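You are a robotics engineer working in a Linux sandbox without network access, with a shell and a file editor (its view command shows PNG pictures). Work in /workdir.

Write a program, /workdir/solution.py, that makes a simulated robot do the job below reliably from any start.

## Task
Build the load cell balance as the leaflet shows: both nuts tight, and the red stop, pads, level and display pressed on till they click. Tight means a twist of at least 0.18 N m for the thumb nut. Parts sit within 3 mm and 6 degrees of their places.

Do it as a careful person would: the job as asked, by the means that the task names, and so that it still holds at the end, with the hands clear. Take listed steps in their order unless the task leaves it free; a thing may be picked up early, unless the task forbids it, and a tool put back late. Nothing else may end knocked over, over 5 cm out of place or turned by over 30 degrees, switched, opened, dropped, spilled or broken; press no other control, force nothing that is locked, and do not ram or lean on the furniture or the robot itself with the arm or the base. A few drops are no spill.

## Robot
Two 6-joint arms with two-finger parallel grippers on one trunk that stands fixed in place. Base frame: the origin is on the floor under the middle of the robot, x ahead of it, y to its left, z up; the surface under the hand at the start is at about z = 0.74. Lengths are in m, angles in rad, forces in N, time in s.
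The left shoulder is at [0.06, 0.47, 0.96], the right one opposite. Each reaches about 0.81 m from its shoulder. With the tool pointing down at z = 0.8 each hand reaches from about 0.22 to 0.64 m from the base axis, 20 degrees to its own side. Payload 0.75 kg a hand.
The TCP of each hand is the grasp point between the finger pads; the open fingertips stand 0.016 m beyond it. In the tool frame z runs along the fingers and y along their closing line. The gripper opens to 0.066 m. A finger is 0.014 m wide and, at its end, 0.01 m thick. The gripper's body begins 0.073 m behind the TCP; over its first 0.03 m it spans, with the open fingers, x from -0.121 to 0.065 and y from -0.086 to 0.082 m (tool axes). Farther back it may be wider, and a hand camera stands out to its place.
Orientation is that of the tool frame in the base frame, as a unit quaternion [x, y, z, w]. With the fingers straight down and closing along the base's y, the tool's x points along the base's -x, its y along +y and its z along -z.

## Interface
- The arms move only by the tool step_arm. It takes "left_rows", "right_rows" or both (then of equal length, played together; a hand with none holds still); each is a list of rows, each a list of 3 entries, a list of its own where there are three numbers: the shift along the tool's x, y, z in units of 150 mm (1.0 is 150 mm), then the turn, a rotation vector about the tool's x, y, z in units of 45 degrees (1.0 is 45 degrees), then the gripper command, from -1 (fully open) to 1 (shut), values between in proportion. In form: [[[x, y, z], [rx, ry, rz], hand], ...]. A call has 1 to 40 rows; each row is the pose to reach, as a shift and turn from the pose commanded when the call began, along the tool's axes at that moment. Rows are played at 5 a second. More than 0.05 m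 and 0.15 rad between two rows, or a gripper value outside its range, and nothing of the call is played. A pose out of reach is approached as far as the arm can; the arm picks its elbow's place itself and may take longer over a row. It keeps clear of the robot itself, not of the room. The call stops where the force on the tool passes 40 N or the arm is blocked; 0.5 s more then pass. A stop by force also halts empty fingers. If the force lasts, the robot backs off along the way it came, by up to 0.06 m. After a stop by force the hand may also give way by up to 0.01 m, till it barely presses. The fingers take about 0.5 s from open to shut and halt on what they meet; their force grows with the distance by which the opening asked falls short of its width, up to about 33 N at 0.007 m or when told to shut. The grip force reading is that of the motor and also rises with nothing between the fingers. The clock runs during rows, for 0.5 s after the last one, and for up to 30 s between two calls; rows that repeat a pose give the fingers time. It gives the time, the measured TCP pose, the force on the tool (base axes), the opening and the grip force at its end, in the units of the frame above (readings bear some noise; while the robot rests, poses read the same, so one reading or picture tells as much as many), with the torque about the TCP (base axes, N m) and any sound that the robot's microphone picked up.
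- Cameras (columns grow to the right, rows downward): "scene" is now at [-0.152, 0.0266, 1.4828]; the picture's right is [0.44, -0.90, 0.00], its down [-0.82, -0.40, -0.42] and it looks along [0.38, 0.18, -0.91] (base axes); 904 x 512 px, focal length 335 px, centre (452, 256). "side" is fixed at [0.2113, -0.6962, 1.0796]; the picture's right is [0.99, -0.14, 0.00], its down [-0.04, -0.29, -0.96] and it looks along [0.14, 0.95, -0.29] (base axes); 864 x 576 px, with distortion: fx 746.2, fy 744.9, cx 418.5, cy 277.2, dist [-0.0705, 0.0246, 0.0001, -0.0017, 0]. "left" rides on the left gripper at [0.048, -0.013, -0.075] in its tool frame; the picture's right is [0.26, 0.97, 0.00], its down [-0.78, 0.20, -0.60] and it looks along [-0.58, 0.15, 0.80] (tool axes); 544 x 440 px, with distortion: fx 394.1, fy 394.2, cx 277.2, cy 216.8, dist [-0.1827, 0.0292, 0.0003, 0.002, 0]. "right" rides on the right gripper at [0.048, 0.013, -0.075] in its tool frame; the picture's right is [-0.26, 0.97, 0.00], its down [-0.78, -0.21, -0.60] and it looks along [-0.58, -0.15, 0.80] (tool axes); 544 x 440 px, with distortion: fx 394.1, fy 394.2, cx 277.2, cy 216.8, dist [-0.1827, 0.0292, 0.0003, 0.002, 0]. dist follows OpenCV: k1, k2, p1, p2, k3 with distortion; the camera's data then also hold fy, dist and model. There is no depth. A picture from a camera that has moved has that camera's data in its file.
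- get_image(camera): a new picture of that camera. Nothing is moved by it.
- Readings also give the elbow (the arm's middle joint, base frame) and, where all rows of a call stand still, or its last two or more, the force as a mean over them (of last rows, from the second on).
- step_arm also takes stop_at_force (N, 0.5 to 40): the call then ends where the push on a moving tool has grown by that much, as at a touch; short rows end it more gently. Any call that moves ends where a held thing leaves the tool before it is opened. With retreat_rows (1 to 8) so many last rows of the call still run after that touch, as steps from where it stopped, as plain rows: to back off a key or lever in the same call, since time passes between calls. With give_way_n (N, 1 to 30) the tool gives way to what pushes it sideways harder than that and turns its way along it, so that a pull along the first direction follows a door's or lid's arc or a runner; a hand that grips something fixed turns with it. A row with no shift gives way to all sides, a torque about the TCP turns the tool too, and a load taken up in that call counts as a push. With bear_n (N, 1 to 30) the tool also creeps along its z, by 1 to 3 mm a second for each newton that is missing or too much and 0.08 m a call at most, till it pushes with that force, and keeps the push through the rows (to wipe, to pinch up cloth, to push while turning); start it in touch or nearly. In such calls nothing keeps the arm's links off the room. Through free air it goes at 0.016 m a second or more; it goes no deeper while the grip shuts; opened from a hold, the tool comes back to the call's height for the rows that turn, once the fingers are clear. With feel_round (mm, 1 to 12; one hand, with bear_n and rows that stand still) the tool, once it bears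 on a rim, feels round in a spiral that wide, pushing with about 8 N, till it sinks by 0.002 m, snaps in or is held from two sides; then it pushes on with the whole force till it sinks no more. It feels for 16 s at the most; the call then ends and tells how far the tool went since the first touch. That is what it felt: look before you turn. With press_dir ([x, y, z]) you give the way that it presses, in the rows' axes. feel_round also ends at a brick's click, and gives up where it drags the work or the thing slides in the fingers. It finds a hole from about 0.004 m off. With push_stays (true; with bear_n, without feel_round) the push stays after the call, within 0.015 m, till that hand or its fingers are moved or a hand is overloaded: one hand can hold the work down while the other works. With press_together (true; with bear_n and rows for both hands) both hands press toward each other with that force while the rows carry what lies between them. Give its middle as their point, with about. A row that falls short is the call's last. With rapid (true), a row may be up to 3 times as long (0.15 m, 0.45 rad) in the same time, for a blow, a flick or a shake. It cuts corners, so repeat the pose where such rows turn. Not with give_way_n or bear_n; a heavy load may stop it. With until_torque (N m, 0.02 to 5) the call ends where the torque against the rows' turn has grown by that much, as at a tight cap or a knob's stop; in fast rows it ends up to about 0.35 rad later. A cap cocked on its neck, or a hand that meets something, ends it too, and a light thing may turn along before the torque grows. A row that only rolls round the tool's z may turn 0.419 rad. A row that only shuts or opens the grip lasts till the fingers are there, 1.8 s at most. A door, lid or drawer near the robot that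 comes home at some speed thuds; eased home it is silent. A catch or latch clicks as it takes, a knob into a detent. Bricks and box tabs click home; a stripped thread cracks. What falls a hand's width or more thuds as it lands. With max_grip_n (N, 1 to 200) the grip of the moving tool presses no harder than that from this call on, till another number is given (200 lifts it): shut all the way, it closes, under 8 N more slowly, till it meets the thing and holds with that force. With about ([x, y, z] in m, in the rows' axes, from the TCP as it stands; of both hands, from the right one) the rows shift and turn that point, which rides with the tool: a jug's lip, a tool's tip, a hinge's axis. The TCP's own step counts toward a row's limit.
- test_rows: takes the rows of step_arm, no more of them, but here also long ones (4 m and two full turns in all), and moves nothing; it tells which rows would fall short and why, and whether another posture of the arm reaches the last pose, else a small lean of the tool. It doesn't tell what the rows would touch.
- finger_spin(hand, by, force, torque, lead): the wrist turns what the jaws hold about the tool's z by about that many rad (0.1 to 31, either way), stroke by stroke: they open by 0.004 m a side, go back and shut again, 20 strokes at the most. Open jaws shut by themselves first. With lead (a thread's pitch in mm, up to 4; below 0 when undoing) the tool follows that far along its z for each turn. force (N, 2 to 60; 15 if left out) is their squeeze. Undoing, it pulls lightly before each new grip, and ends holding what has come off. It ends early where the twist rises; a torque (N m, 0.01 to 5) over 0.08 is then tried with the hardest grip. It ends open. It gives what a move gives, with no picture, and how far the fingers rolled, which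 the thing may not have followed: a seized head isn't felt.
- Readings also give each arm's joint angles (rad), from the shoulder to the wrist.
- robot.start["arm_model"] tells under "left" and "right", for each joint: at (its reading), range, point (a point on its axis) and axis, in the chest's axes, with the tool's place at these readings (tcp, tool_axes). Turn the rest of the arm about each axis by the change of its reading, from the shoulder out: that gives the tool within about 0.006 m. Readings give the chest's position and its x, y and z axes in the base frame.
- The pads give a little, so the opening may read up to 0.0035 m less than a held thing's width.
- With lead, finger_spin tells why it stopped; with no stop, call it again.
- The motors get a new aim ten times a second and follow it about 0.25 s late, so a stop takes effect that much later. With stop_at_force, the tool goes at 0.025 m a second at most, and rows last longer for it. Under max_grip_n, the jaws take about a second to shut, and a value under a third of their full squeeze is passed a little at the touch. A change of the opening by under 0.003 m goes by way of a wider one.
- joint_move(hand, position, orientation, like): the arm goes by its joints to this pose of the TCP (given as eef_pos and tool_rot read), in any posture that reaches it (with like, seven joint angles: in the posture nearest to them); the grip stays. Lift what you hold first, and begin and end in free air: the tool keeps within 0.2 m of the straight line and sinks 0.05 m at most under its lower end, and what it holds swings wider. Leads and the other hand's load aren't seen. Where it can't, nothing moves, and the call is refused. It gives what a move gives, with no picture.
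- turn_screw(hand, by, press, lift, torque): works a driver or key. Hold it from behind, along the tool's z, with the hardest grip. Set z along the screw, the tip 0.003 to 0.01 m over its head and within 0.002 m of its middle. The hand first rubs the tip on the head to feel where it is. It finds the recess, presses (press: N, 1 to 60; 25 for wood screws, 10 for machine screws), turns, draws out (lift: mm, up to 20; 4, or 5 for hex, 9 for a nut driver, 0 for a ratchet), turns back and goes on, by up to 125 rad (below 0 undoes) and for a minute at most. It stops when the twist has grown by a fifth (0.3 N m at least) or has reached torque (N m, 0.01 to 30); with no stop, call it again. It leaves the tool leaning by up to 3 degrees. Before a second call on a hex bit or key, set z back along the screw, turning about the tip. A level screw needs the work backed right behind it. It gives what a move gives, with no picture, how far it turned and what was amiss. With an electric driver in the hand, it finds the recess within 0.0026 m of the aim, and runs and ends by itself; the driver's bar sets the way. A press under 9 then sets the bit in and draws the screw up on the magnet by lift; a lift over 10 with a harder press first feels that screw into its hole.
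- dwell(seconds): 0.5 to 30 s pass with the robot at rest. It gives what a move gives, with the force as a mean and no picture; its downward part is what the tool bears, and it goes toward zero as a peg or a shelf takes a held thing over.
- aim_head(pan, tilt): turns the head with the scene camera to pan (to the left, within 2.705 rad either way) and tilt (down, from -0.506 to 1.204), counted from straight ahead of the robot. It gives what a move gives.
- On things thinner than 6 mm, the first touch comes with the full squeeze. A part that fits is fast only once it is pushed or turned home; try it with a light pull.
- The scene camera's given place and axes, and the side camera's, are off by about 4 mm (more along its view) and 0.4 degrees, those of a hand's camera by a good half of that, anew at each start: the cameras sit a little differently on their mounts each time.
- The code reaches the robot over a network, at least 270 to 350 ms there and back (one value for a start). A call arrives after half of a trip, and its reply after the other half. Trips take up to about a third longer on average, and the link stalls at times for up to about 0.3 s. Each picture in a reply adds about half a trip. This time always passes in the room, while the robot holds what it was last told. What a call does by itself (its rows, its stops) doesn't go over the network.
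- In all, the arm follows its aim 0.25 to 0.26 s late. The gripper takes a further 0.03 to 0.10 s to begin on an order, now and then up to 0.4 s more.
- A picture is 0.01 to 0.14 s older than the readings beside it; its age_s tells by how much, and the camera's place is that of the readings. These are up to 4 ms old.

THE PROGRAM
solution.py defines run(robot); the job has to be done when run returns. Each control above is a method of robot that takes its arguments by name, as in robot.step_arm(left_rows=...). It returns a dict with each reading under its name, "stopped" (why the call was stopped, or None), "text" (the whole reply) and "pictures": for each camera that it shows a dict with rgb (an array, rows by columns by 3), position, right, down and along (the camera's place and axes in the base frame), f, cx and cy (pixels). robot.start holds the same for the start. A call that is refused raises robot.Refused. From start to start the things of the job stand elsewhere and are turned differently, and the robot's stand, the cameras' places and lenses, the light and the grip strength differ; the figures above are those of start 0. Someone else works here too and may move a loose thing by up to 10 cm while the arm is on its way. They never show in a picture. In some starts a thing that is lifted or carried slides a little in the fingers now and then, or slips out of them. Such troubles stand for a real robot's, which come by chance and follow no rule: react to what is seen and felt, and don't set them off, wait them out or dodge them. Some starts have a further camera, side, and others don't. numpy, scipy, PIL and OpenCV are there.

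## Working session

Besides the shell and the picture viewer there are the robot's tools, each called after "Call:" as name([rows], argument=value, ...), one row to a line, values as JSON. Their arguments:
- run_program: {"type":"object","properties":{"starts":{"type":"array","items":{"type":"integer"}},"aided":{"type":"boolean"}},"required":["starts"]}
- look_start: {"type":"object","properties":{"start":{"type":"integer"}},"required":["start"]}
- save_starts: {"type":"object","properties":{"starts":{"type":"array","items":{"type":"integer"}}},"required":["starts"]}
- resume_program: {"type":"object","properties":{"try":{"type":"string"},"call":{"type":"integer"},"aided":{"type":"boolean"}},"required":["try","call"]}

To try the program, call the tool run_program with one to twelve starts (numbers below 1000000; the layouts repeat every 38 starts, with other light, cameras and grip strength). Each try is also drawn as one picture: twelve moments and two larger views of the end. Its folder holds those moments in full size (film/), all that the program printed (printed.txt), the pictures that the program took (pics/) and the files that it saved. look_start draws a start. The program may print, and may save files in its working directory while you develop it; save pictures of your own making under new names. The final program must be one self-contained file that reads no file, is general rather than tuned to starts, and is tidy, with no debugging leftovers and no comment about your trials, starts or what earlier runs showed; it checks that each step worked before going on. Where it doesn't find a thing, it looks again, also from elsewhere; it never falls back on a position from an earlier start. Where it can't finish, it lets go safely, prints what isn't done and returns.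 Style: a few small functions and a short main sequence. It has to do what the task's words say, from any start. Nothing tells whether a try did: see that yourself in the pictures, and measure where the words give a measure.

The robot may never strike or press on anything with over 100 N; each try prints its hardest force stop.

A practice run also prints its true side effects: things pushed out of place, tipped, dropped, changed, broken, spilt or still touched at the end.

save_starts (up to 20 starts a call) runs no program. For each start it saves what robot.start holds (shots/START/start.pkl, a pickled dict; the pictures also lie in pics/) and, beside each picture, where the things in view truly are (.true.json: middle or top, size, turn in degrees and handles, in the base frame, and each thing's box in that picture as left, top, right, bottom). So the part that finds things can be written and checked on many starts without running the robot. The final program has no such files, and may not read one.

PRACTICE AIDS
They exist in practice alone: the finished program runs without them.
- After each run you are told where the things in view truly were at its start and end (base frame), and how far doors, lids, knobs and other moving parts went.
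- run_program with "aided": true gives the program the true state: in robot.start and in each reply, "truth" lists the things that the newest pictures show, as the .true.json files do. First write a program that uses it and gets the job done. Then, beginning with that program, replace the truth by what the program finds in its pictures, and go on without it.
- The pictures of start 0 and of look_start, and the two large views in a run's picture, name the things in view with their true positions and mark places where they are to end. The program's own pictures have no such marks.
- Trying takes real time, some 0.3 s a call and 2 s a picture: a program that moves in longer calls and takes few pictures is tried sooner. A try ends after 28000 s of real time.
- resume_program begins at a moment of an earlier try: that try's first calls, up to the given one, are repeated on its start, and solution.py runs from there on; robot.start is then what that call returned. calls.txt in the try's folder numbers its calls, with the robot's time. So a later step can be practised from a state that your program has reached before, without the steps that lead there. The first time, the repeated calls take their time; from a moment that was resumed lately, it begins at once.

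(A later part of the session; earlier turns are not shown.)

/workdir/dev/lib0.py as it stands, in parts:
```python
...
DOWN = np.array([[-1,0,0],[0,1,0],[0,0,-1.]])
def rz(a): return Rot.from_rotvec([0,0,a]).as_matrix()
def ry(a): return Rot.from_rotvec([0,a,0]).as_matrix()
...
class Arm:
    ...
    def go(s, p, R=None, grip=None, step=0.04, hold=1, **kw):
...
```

View /workdir/runs/004_start6/film.png

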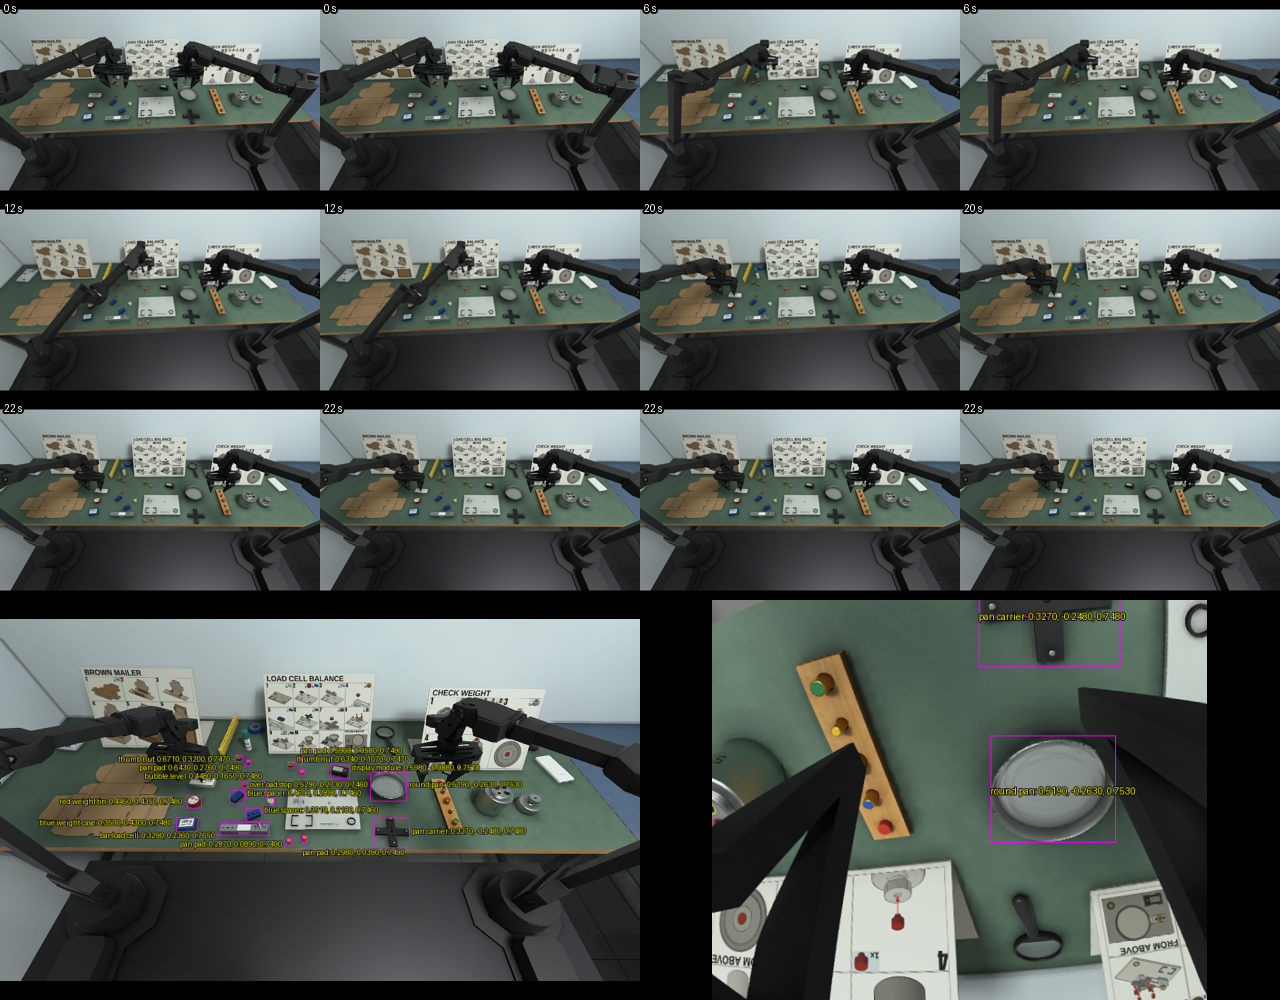

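```bash
cd /workdir; python3 -c "
import cv2, numpy as np
ims=[cv2.resize(cv2.rotate(cv2.imread(f'runs/004_start6/pics/{i:03d}_left.png'),cv2.ROTATE_180),None,fx=1.8,fy=1.8,interpolation=cv2.INTER_CUBIC) for i in (3,6,8,10)]
cv2.imwrite('/tmp/b.png',np.vstack([np.hstack(ims[i:i+2]) for i in (0,2)]))
"
```

```text
(no output)
```

View /tmp/b.png

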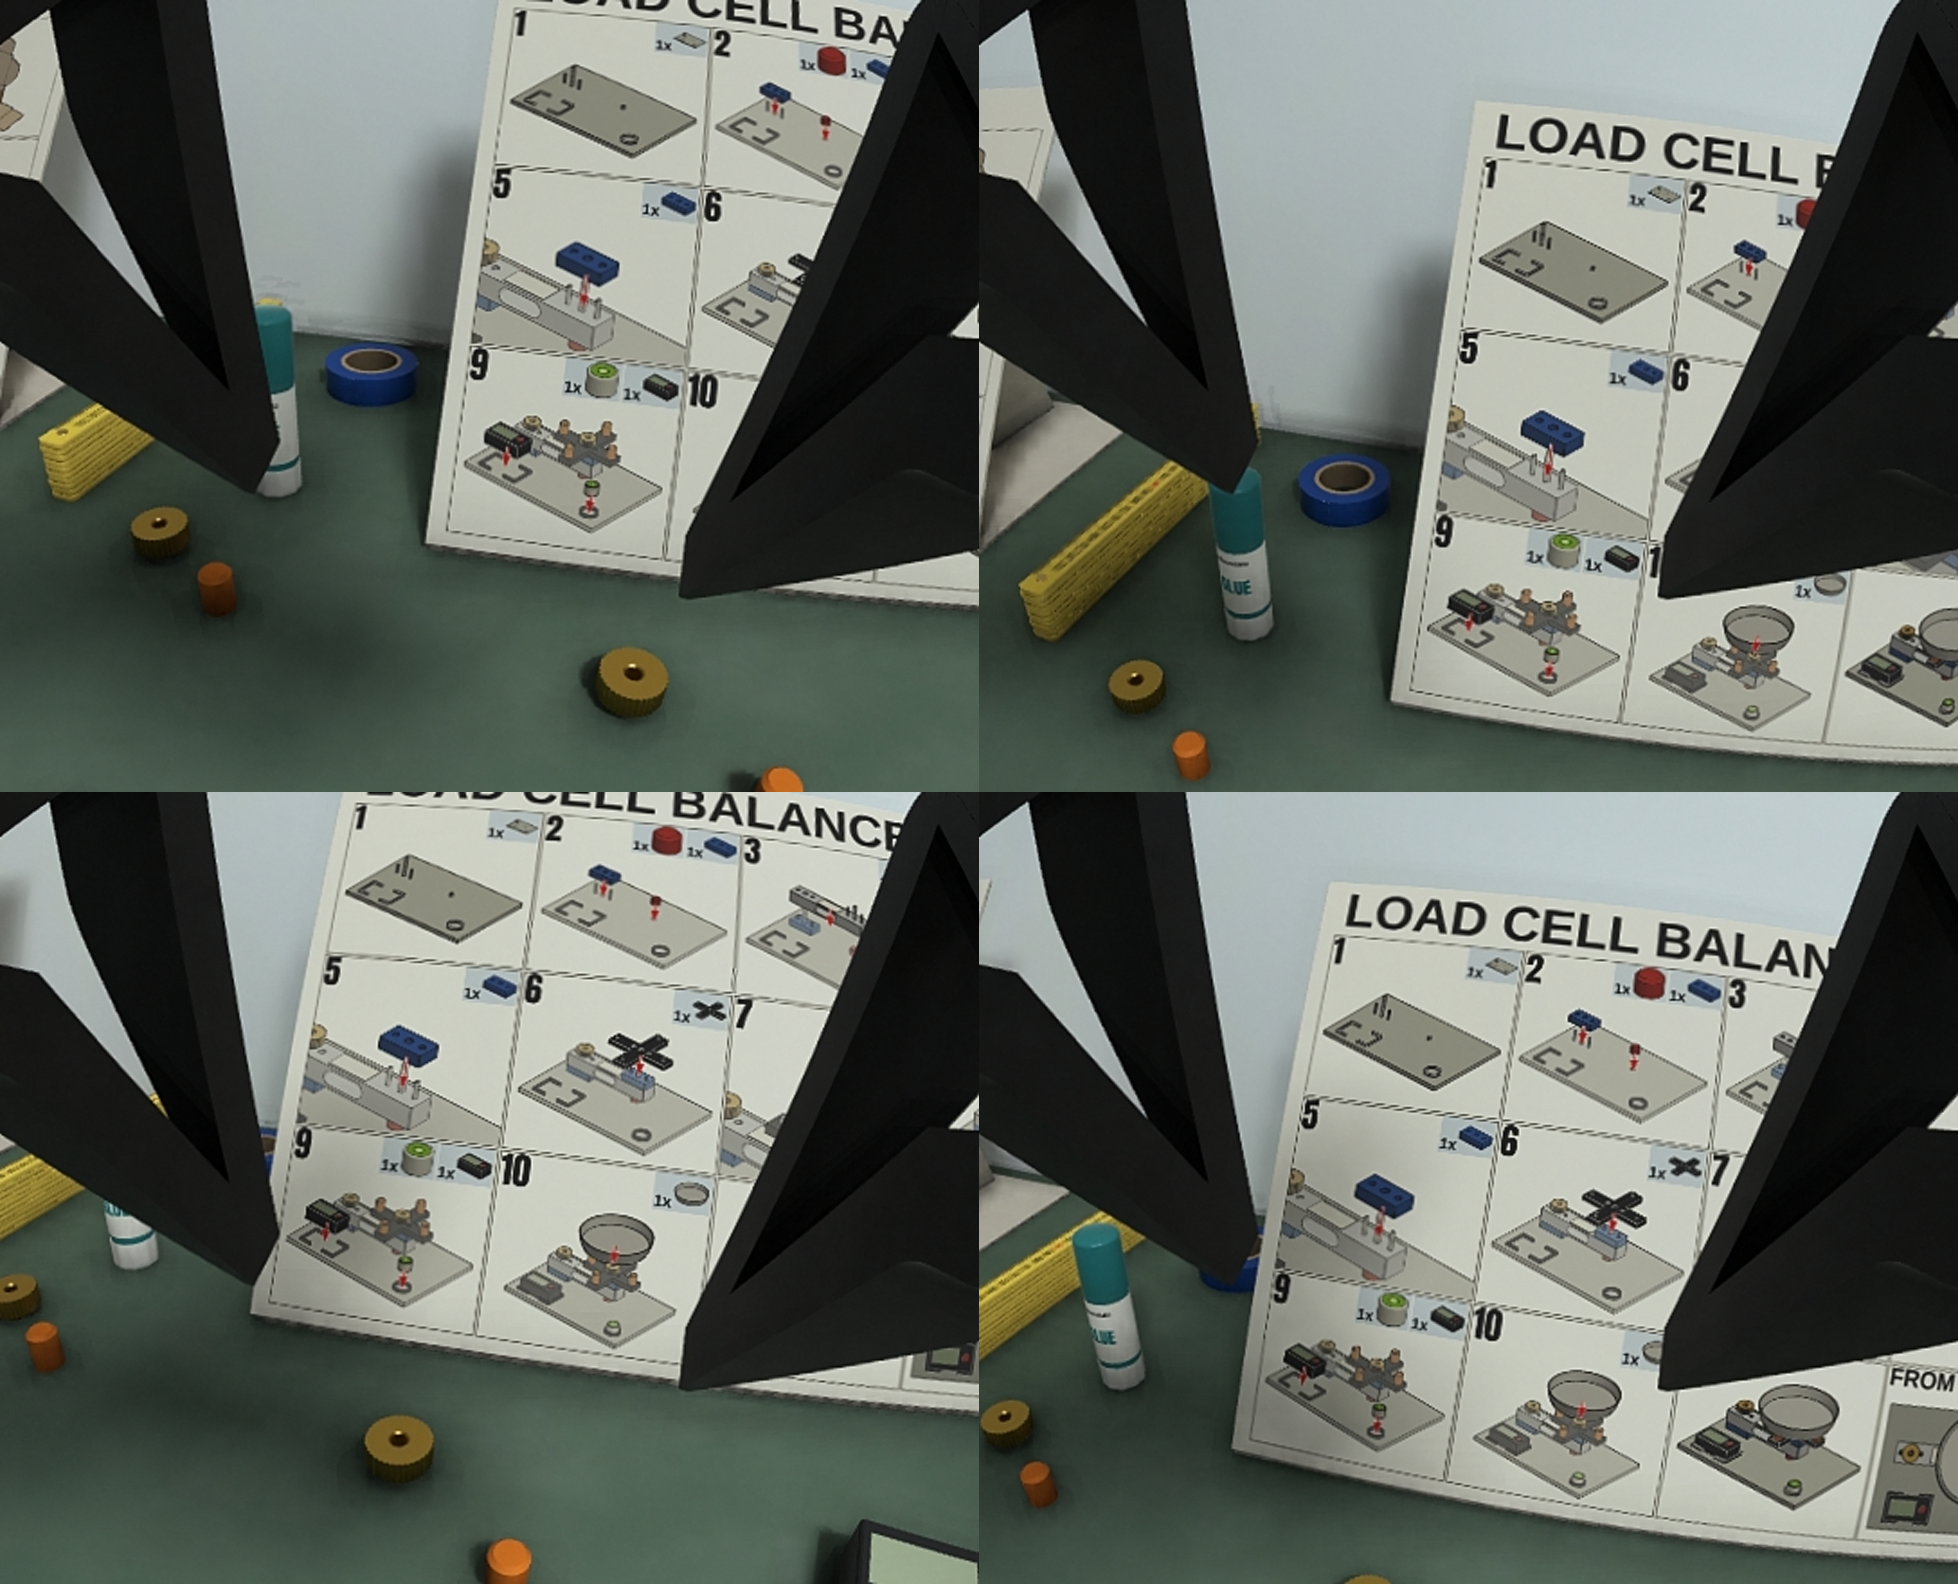

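```bash
cd /workdir && cat > dev/e2.py <<'E'
def run(robot):
    L=Arm(robot,'left'); R=Arm(robot,'right')
    def shot(A,p,Rm=DOWN):
        A.go(p,Rm); return robot.get_image(camera=A.side)
    R.go([0.33,-0.3,1.0],DOWN)
    # left: parts
    for p in [(0.371,0.355,0.90),(0.371,0.355,0.83),(0.42,0.355,0.83),(0.31,0.355,0.80),(0.371,0.468,0.79),(0.266,0.397,0.78),(0.33,0.404,0.79),(0.40,0.29,0.82),(0.385,0.21,0.83),(0.32,0.2,0.81),(0.33,0.13,0.9),(0.30,0.13,0.95),(0.385,0.11,0.81),(0.31,0.04,0.81),(0.497,0.113,0.82),(0.547,0.193,0.80)]:
        shot(L,p)
    shot(L,(0.371,0.30,0.83),rz(np.pi/2)@DOWN)
    shot(L,(0.42,0.30,0.83),rz(np.pi/2)@DOWN)
    L.go([0.35,0.35,0.95],DOWN)
    for p in [(0.309,-0.108,0.86),(0.309,-0.108,0.80),(0.48,-0.159,0.86),(0.525,-0.159,0.81)]:
        shot(R,p)
    R.go([0.45,-0.05,0.95],DOWN)
    for p in [(0.5,0.02,0.9),(0.52,0.0,0.84),(0.54,0.0,0.95)]:
        shot(R,p,rz(0.3)@ry(-0.5)@DOWN)
    R.go([0.33,-0.3,1.0],DOWN)
E
cat dev/lib0.py dev/e2.py > solution.py
```

```text
(no output)
```

Call:
run_program(starts=[0], aided=true)

```text
start 0: the program ran to its end; ended at 69 s after 54 calls; force stops 0; side effects: none; picture: runs/005_start0/film.png
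truly, at the start (base frame, m): blue spacer middle [0.371, 0.468, 0.746], turned -43.0 degrees; bar load cell middle [0.371, 0.355, 0.765], turned 5.0 degrees; blue spacer middle [0.506, 0.344, 0.746], turned -120.0 degrees; pan carrier middle [0.309, -0.108, 0.748], turned 179.0 degrees; round pan middle [0.525, -0.159, 0.753], turned -180.0 degrees; overload stop middle [0.266, 0.397, 0.746], turned -37.0 degrees; thumb nut middle [0.4, 0.29, 0.747], turned -66.0 degrees; thumb nut middle [0.503, 0.285, 0.747], turned 69.0 degrees; bubble level middle [0.547, 0.193, 0.748], turned -132.0 degrees; display module middle [0.497, 0.113, 0.751], turned 96.0 degrees; pan pad middle [0.253, 0.162, 0.749], turned -105.0 degrees; pan pad middle [0.33, 0.404, 0.749], turned 79.0 degrees; pan pad middle [0.481, -0.068, 0.749], turned -135.0 degrees; pan pad middle [0.52, -0.034, 0.749], turned 103.0 degrees; balance base middle [0.365, 0.13, 0.768], turned -90.0 degrees; yellow tipped slug middle [0.35, -0.31, 0.76], turned 0.0 degrees
truly, at the end (base frame, m): blue spacer middle [0.371, 0.468, 0.746], turned -43.0 degrees; bar load cell middle [0.371, 0.355, 0.765], turned 5.0 degrees; blue spacer middle [0.506, 0.344, 0.746], turned -120.0 degrees; pan carrier middle [0.309, -0.108, 0.748], turned 179.0 degrees; round pan middle [0.525, -0.159, 0.753], turned -180.0 degrees; overload stop middle [0.266, 0.397, 0.746], turned -37.0 degrees; thumb nut middle [0.4, 0.29, 0.747], turned -66.0 degrees; thumb nut middle [0.503, 0.285, 0.747], turned 69.0 degrees; bubble level middle [0.547, 0.193, 0.748], turned -132.0 degrees; display module middle [0.497, 0.113, 0.751], turned 96.0 degrees; pan pad middle [0.253, 0.162, 0.749], turned -105.0 degrees; pan pad middle [0.33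, 0.404, 0.749], turned 79.0 degrees; pan pad middle [0.481, -0.068, 0.749], turned -135.0 degrees; pan pad middle [0.52, -0.034, 0.749], turned 103.0 degrees; yellow tipped slug middle [0.35, -0.31, 0.76], turned 0.0 degrees; green tipped slug middle [0.305, -0.31, 0.76], turned 0.0 degrees
rr [-2.3 -3.2  2.8] rot [-0.3438 -0.4584 -0.3438] f [-7.8  0.2  1.9] None []
left go [0.266 0.397 0.78 ] err [-0.2 -0.3 -0.7] rot [0.1146 0.573  0.    ] f [ 7.5 -1.1 -4.5] None []
left go [0.33  0.404 0.79 ] err [-0.6 -2.8  2.8] rot [-0.3438 -0.4584 -0.3438] f [-6.3  1.   0.7] None []
left go [0.4  0.29 0.82] err [ 1.4 -1.3  2. ] rot [-0.2292 -0.3438 -0.1146] f [-7.8  5.1  0.4] None []
left go [0.385 0.21  0.83 ] err [-0.3  1.4  2. ] rot [-0.1146 -0.3438 -0.1146] f [-6.9  6.3  1.3] None []
left go [0.32 0.2  0.81] err [ 0.8  4.8 -7.9] rot [1.1459 0.6875 0.    ] f [ 7.2 -6.8 -4.6] None []
left go [0.33 0.13 0.9 ] err [-0.5  3.3 -8.7] rot [ 1.1459  0.4583 -0.1146] f [-2.2  3.3 -3.8] None []
left go [0.3  0.13 0.95] err [  0.1   2.8 -14.3] rot [ 1.7187  0.6875 -0.1146] f [ 0.7  0.4 -6.1] None []
left go [0.385 0.11  0.81 ] err [-1.6  2.2  1. ] rot [ 0.4584 -0.1146 -0.1146] f [-6.8  7.5  2. ] None []
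left go [0.31 0.04 0.81] err [-0.8  2.9  0.5] rot [ 0.2292 -0.3438 -0.1146] f [-5.1 11.6  1.1] None []
left go [0.497 0.113 0.82 ] err [-2.3  1.2  0.6] rot [ 0.2292 -0.3438 -0.2292] f [-13.5  11.5   0. ] None []
left go [0.547 0.193 0.8  ] err [ 0.9 -0.6  5.6] rot [ 0.     -0.3438 -0.2292] f [ 2.9 -1.2  3.6] None []
left go [0.371 0.3   0.83 ] err [-0.6 -1.  -6.3] rot [ 0.5673  1.2155 -0.6483] f [ 8.4 -4.9 -3.6] None []
left go [0.42 0.3  0.83] err [-1.9 -0.9  1.6] rot [-0.2431 -0.081   0.    ] f [-9.3  2.8  1.5] None []
left go [0.35 0.35 0.95] err [ 1.8 -2.1 -4.3] rot [ 0.1146  0.8021 -0.1146] f [ 7.6 -4.5 -1.5] None []
right go [ 0.309 -0.108  0.86 ] err [-2.3 -0.7  4.7] rot [0.3438 0.     0.    ] f [-5.7 -9.6  0.8] None []
right go [ 0.309 -0.108  0.8  ] err [ 2.   5.9 11. ] rot [ 1.1459 -0.5729  0.    ] f [1.2 2.8 3.5] None []
right go [ 0.48  -0.159  0.86 ] err [-2.   3.1  6.9] rot [ 0.8021 -0.1146 -0.1146] f [-12.4  -9.2  -1. ] None []
right go [ 0.525 -0.159  0.81 ] err [-2.2  2.5  5.5] rot [ 0.8021  0.     -0.1146] f [-16.6  -9.5   0.6] None []
right go [ 0.45 -0.05  0.95] err [0.3 0.3 4.7] rot [0.8021 0.     0.1146] f [-12.1 -13.2  -3.5] None []
right go [0.5  0.02 0.9 ] err [ 0.3 -1.4 -7.5] rot [-0.1747  0.774  -0.2286] f [11.3 15.7  1.2] None []
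right go [0.52 0.   0.84] err [-1.3  1.2  6.2] rot [ 0.5736 -0.0973  0.1751] f [6.4 7.5 2.5] None []
right go [0.54 0.   0.95] err [-4.1 -1.6 -4.4] rot [ 0.6182 -0.2029  0.0611] f [-11.2 -12.9  -1.5] None []
right go [ 0.33 -0.3   1.  ] err [  1.    2.5 -12.7] rot [0.6875 0.3438 0.    ] f [8.7 7.1 0.3] None []
```

```bash
cd /workdir; cat > dev/mont.py <<'E'
import sys,cv2,numpy as np
def mont(files,out,cols=3,scale=1.2):
    ims=[]
    for f in files:
        im=cv2.imread(f) if isinstance(f,str) else f
        im=cv2.resize(im,None,fx=scale,fy=scale,interpolation=cv2.INTER_CUBIC if scale>1 else cv2.INTER_AREA)
        if isinstance(f,str): cv2.putText(im,f.split('/')[-1],(5,18),0,0.55,(0,255,255),1)
        ims.append(im)
    h=max(i.shape[0] for i in ims); w=max(i.shape[1] for i in ims)
    rows=(len(ims)+cols-1)//cols
    M=np.zeros((rows*h,cols*w,3),np.uint8)
    for k,im in enumerate(ims): M[k//cols*h:k//cols*h+im.shape[0],k%cols*w:k%cols*w+im.shape[1]]=im
    cv2.imwrite(out,M)
if __name__=='__main__':
    mont(sys.argv[4:],sys.argv[1],int(sys.argv[2]),float(sys.argv[3]))
E
F=($(ls runs/005_start0/pics/*.png | grep -v 000_)); echo ${#F[@]}
python3 dev/mont.py /tmp/a.png 3 1.1 ${F[@]:0:9}; python3 dev/mont.py /tmp/b.png 3 1.1 ${F[@]:9:9};  python3 dev/mont.py /tmp/c.png 3 1.1 ${F[@]:18:9}
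```

```text
25
```

View /tmp/a.png

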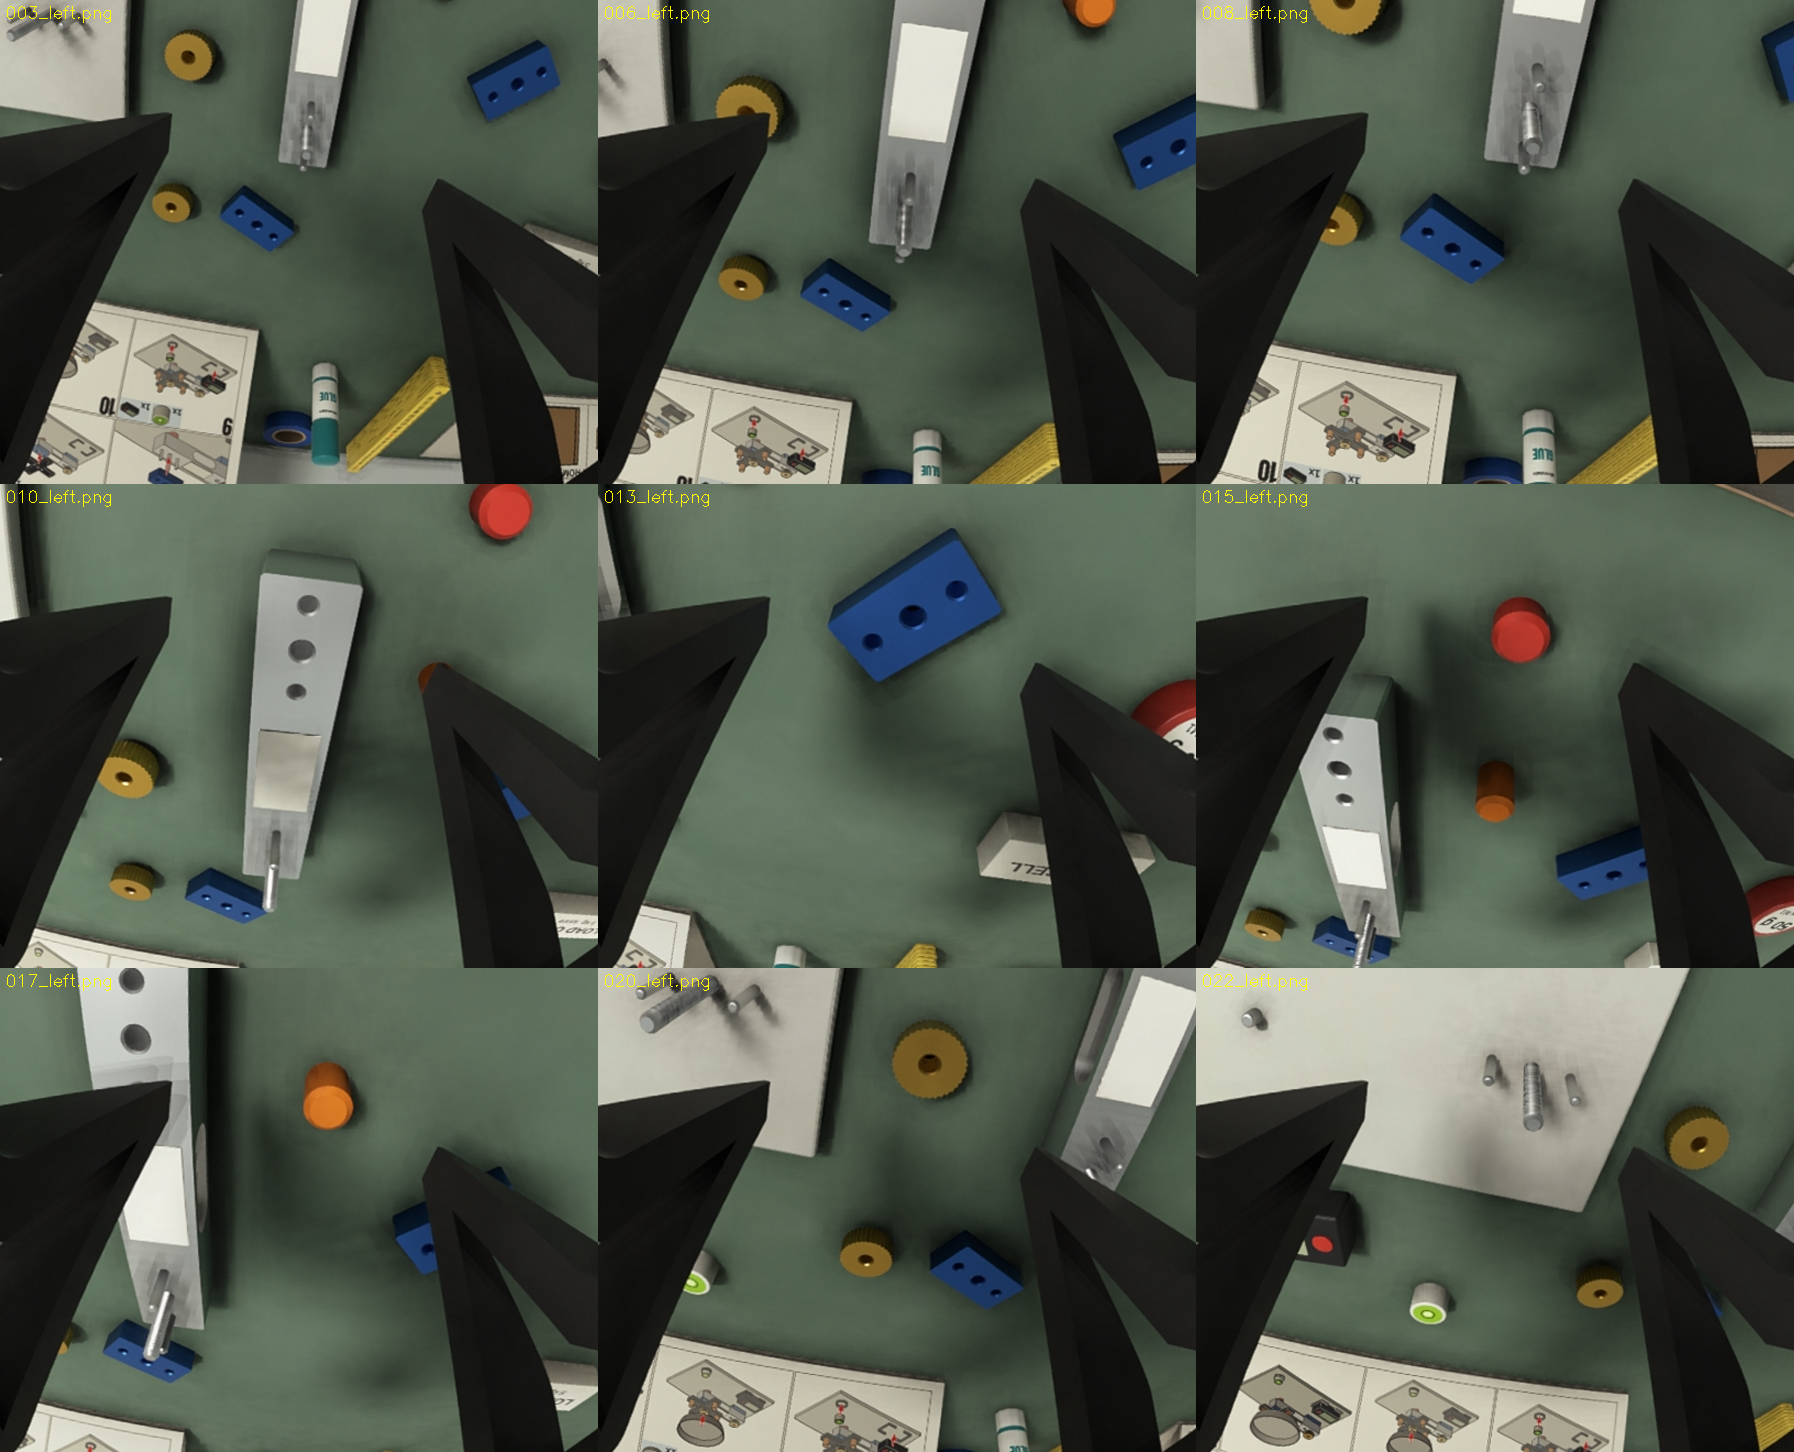

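View /tmp/b.png

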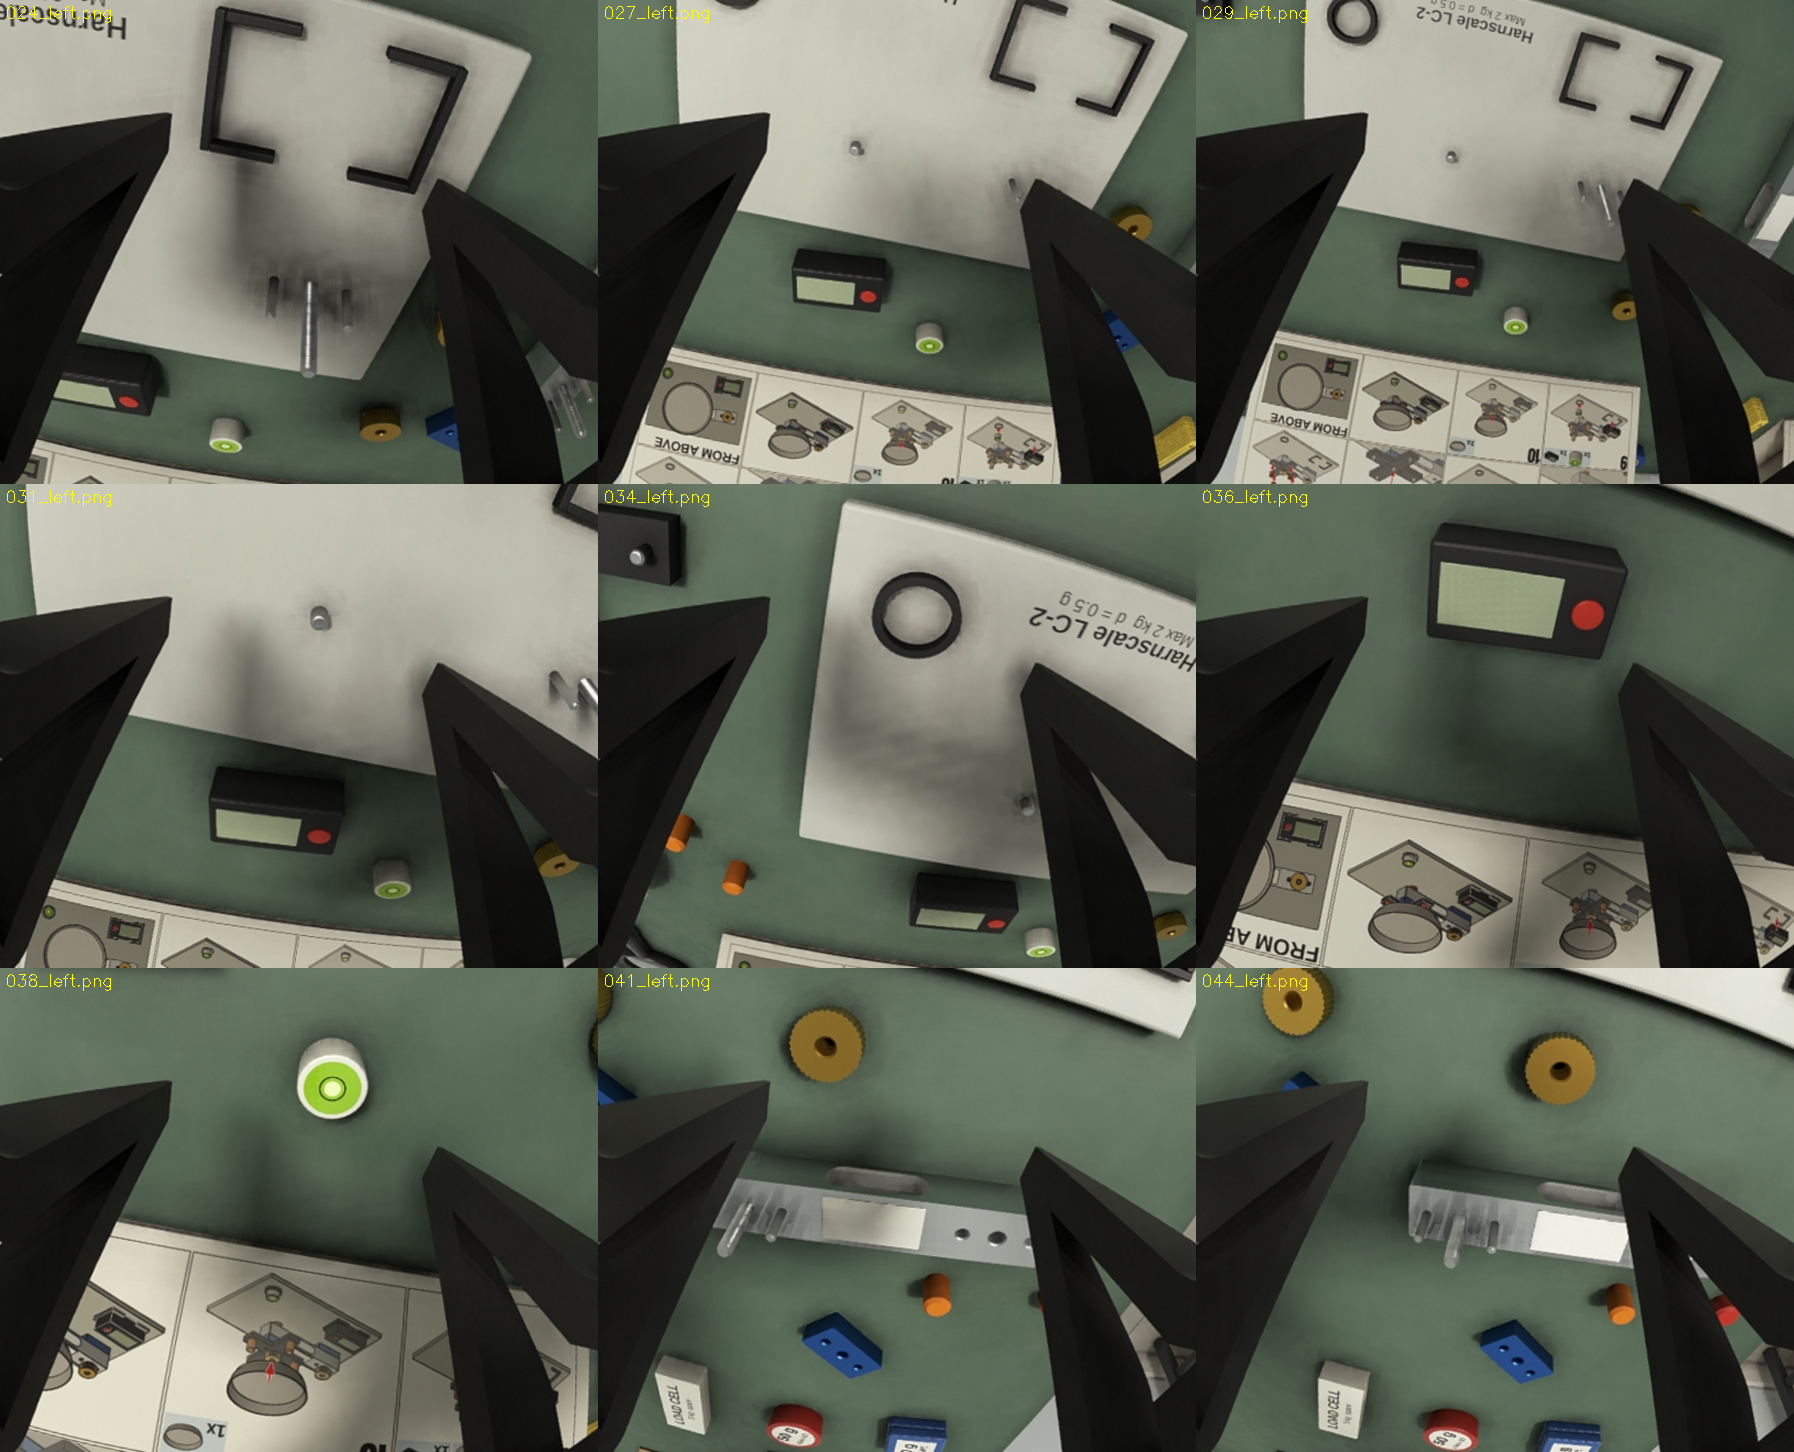

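View /tmp/c.png

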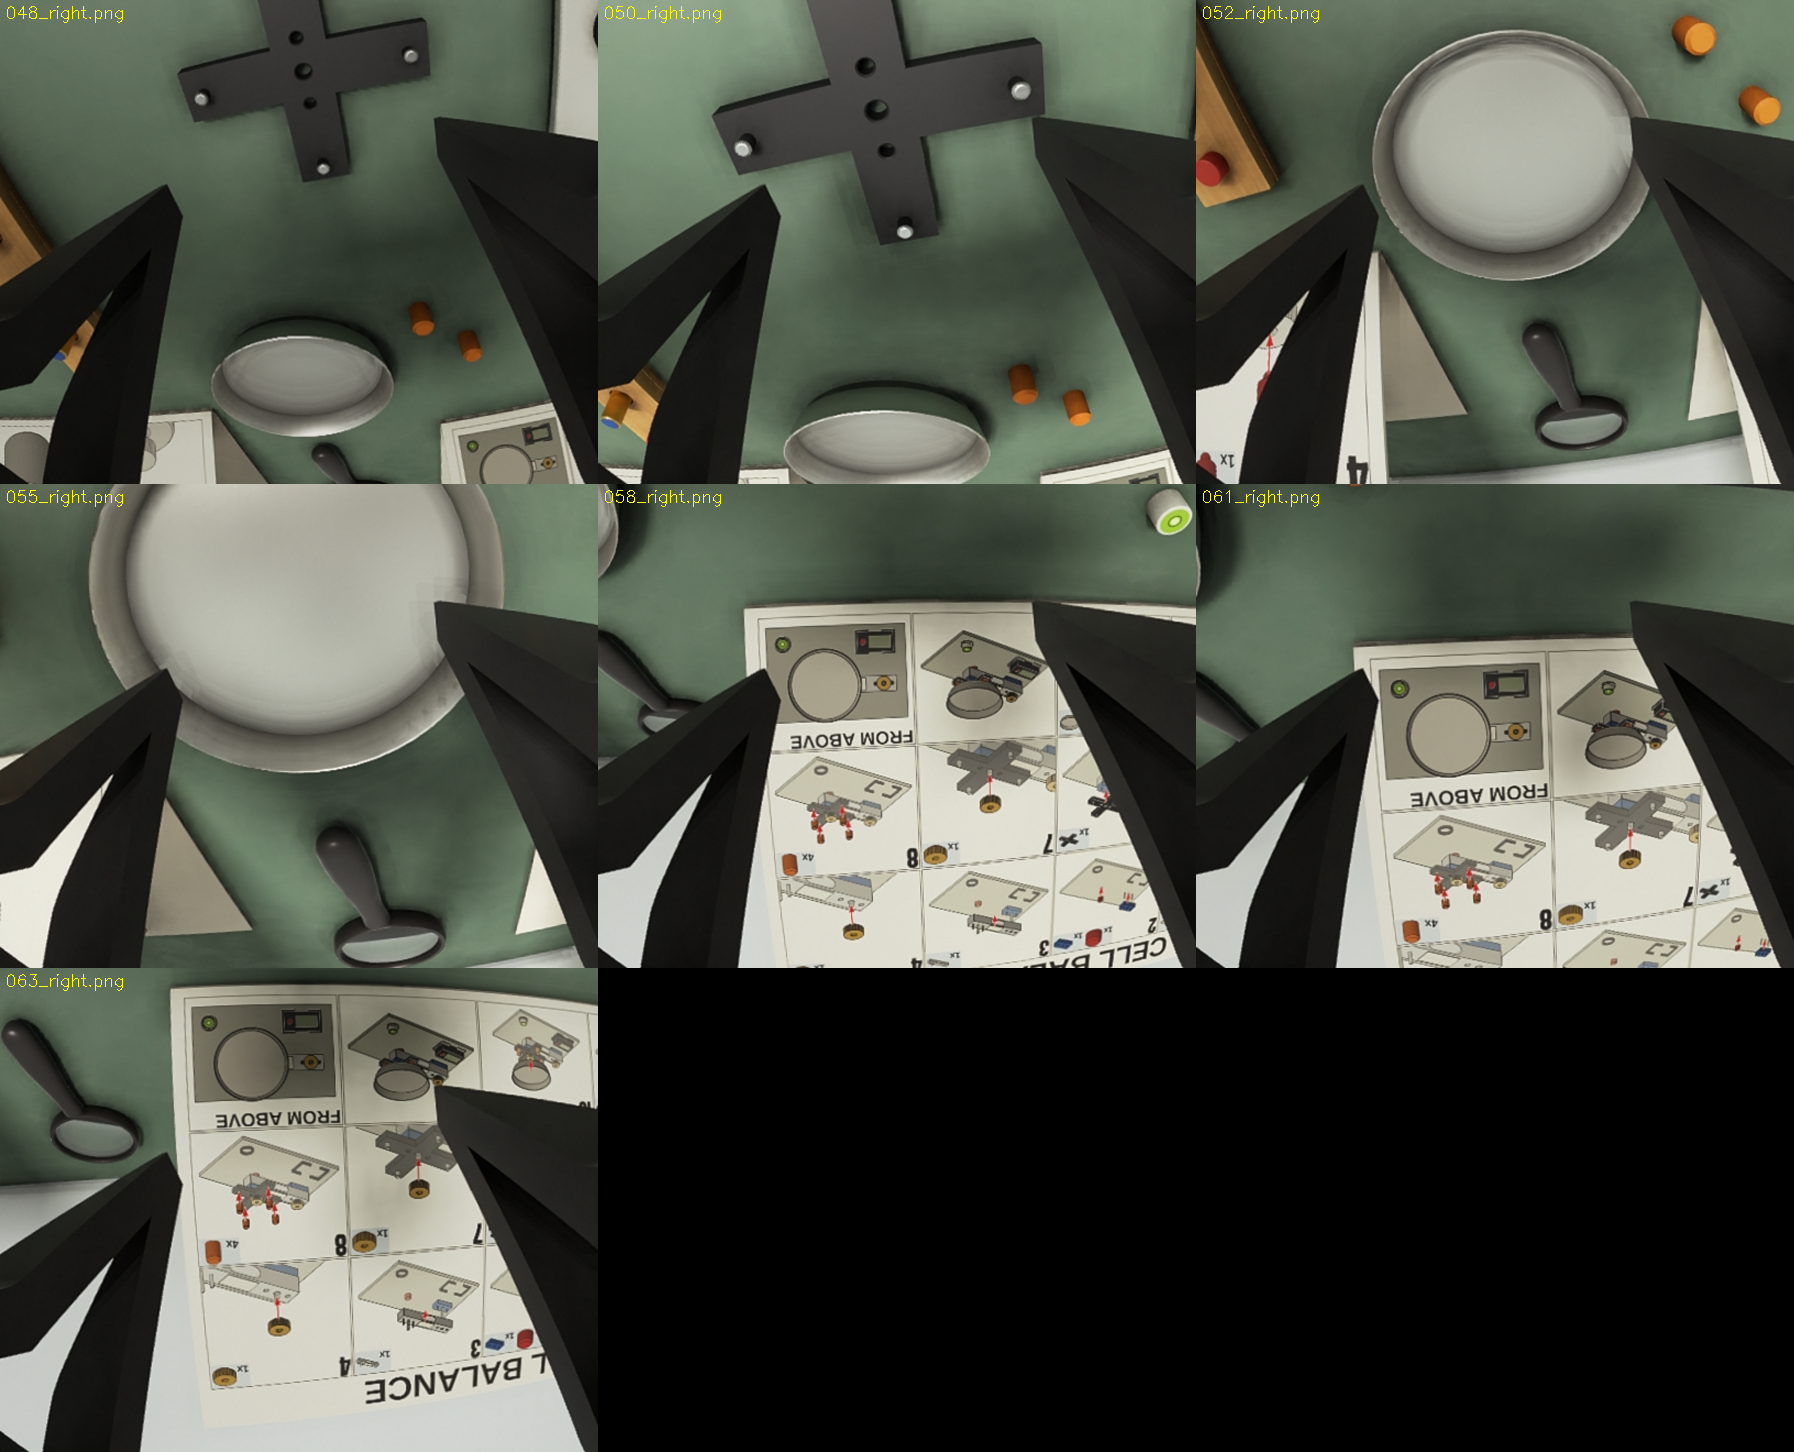

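```bash
cd /workdir; cat > dev/cam.py <<'E'
import numpy as np, cv2, json
from scipy.spatial.transform import Rotation as Rot
np.set_printoptions(precision=4,suppress=True,linewidth=200)
def load(path):
    d=json.load(open(path.replace('.png','.json'))); d['rgb']=cv2.imread(path)[:,:,::-1].copy(); return d
def KD(d): return np.array([[d['f'],0,d['cx']],[0,d.get('fy',d['f']),d['cy']],[0,0,1.]]), np.array(d.get('dist',[0,0,0,0,0]),float)
def pose(d): return np.array(d['position']), np.array([d['right'],d['down'],d['along']]).T
def proj(d,P,p=None,R=None):
    if p is None: p,R=pose(d)
    K,D=KD(d); X=(np.asarray(P,float).reshape(-1,3)-p)@R
    return cv2.projectPoints(X,np.zeros(3),np.zeros(3),K,D)[0].reshape(-1,2)
def back(d,uv,z,p=None,R=None):
    if p is None: p,R=pose(d)
    K,D=KD(d); n=cv2.undistortPoints(np.asarray(uv,float).reshape(-1,1,2),K,D).reshape(-1,2)
    r=np.c_[n,np.ones(len(n))]@R.T
    return p+r*((z-p[2])/r[:,2])[:,None]
E
python3 - <<'E'
import sys; sys.path.insert(0,'dev')
from cam import *
d=load('runs/005_start0/pics/029_left.png')
im=cv2.resize(d['rgb'][:,:,::-1],None,fx=3,fy=3,interpolation=cv2.INTER_CUBIC)
for x in range(0,544,20): cv2.line(im,(x*3+1,0),(x*3+1,8),(0,255,255)); cv2.putText(im,str(x),(x*3,22),0,0.4,(0,0,255))
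for y in range(0,440,20): cv2.line(im,(0,y*3+1),(8,y*3+1),(0,255,255)); cv2.putText(im,str(y),(10,y*3+5),0,0.4,(0,0,255))
P=[(0.28,0.255,0.748),(0.45,0.255,0.748),(0.45,0.005,0.748),(0.28,0.005,0.748),(0.547,0.193,0.756),(0.497,0.113,0.762),(0.503,0.285,0.754)]
for u in proj(d,P): cv2.circle(im,(int(u[0]*3+1),int(u[1]*3+1)),4,(255,0,255),-1)
cv2.imwrite('/tmp/a.png',im[:1000])
E
```

```text
(no output)
```

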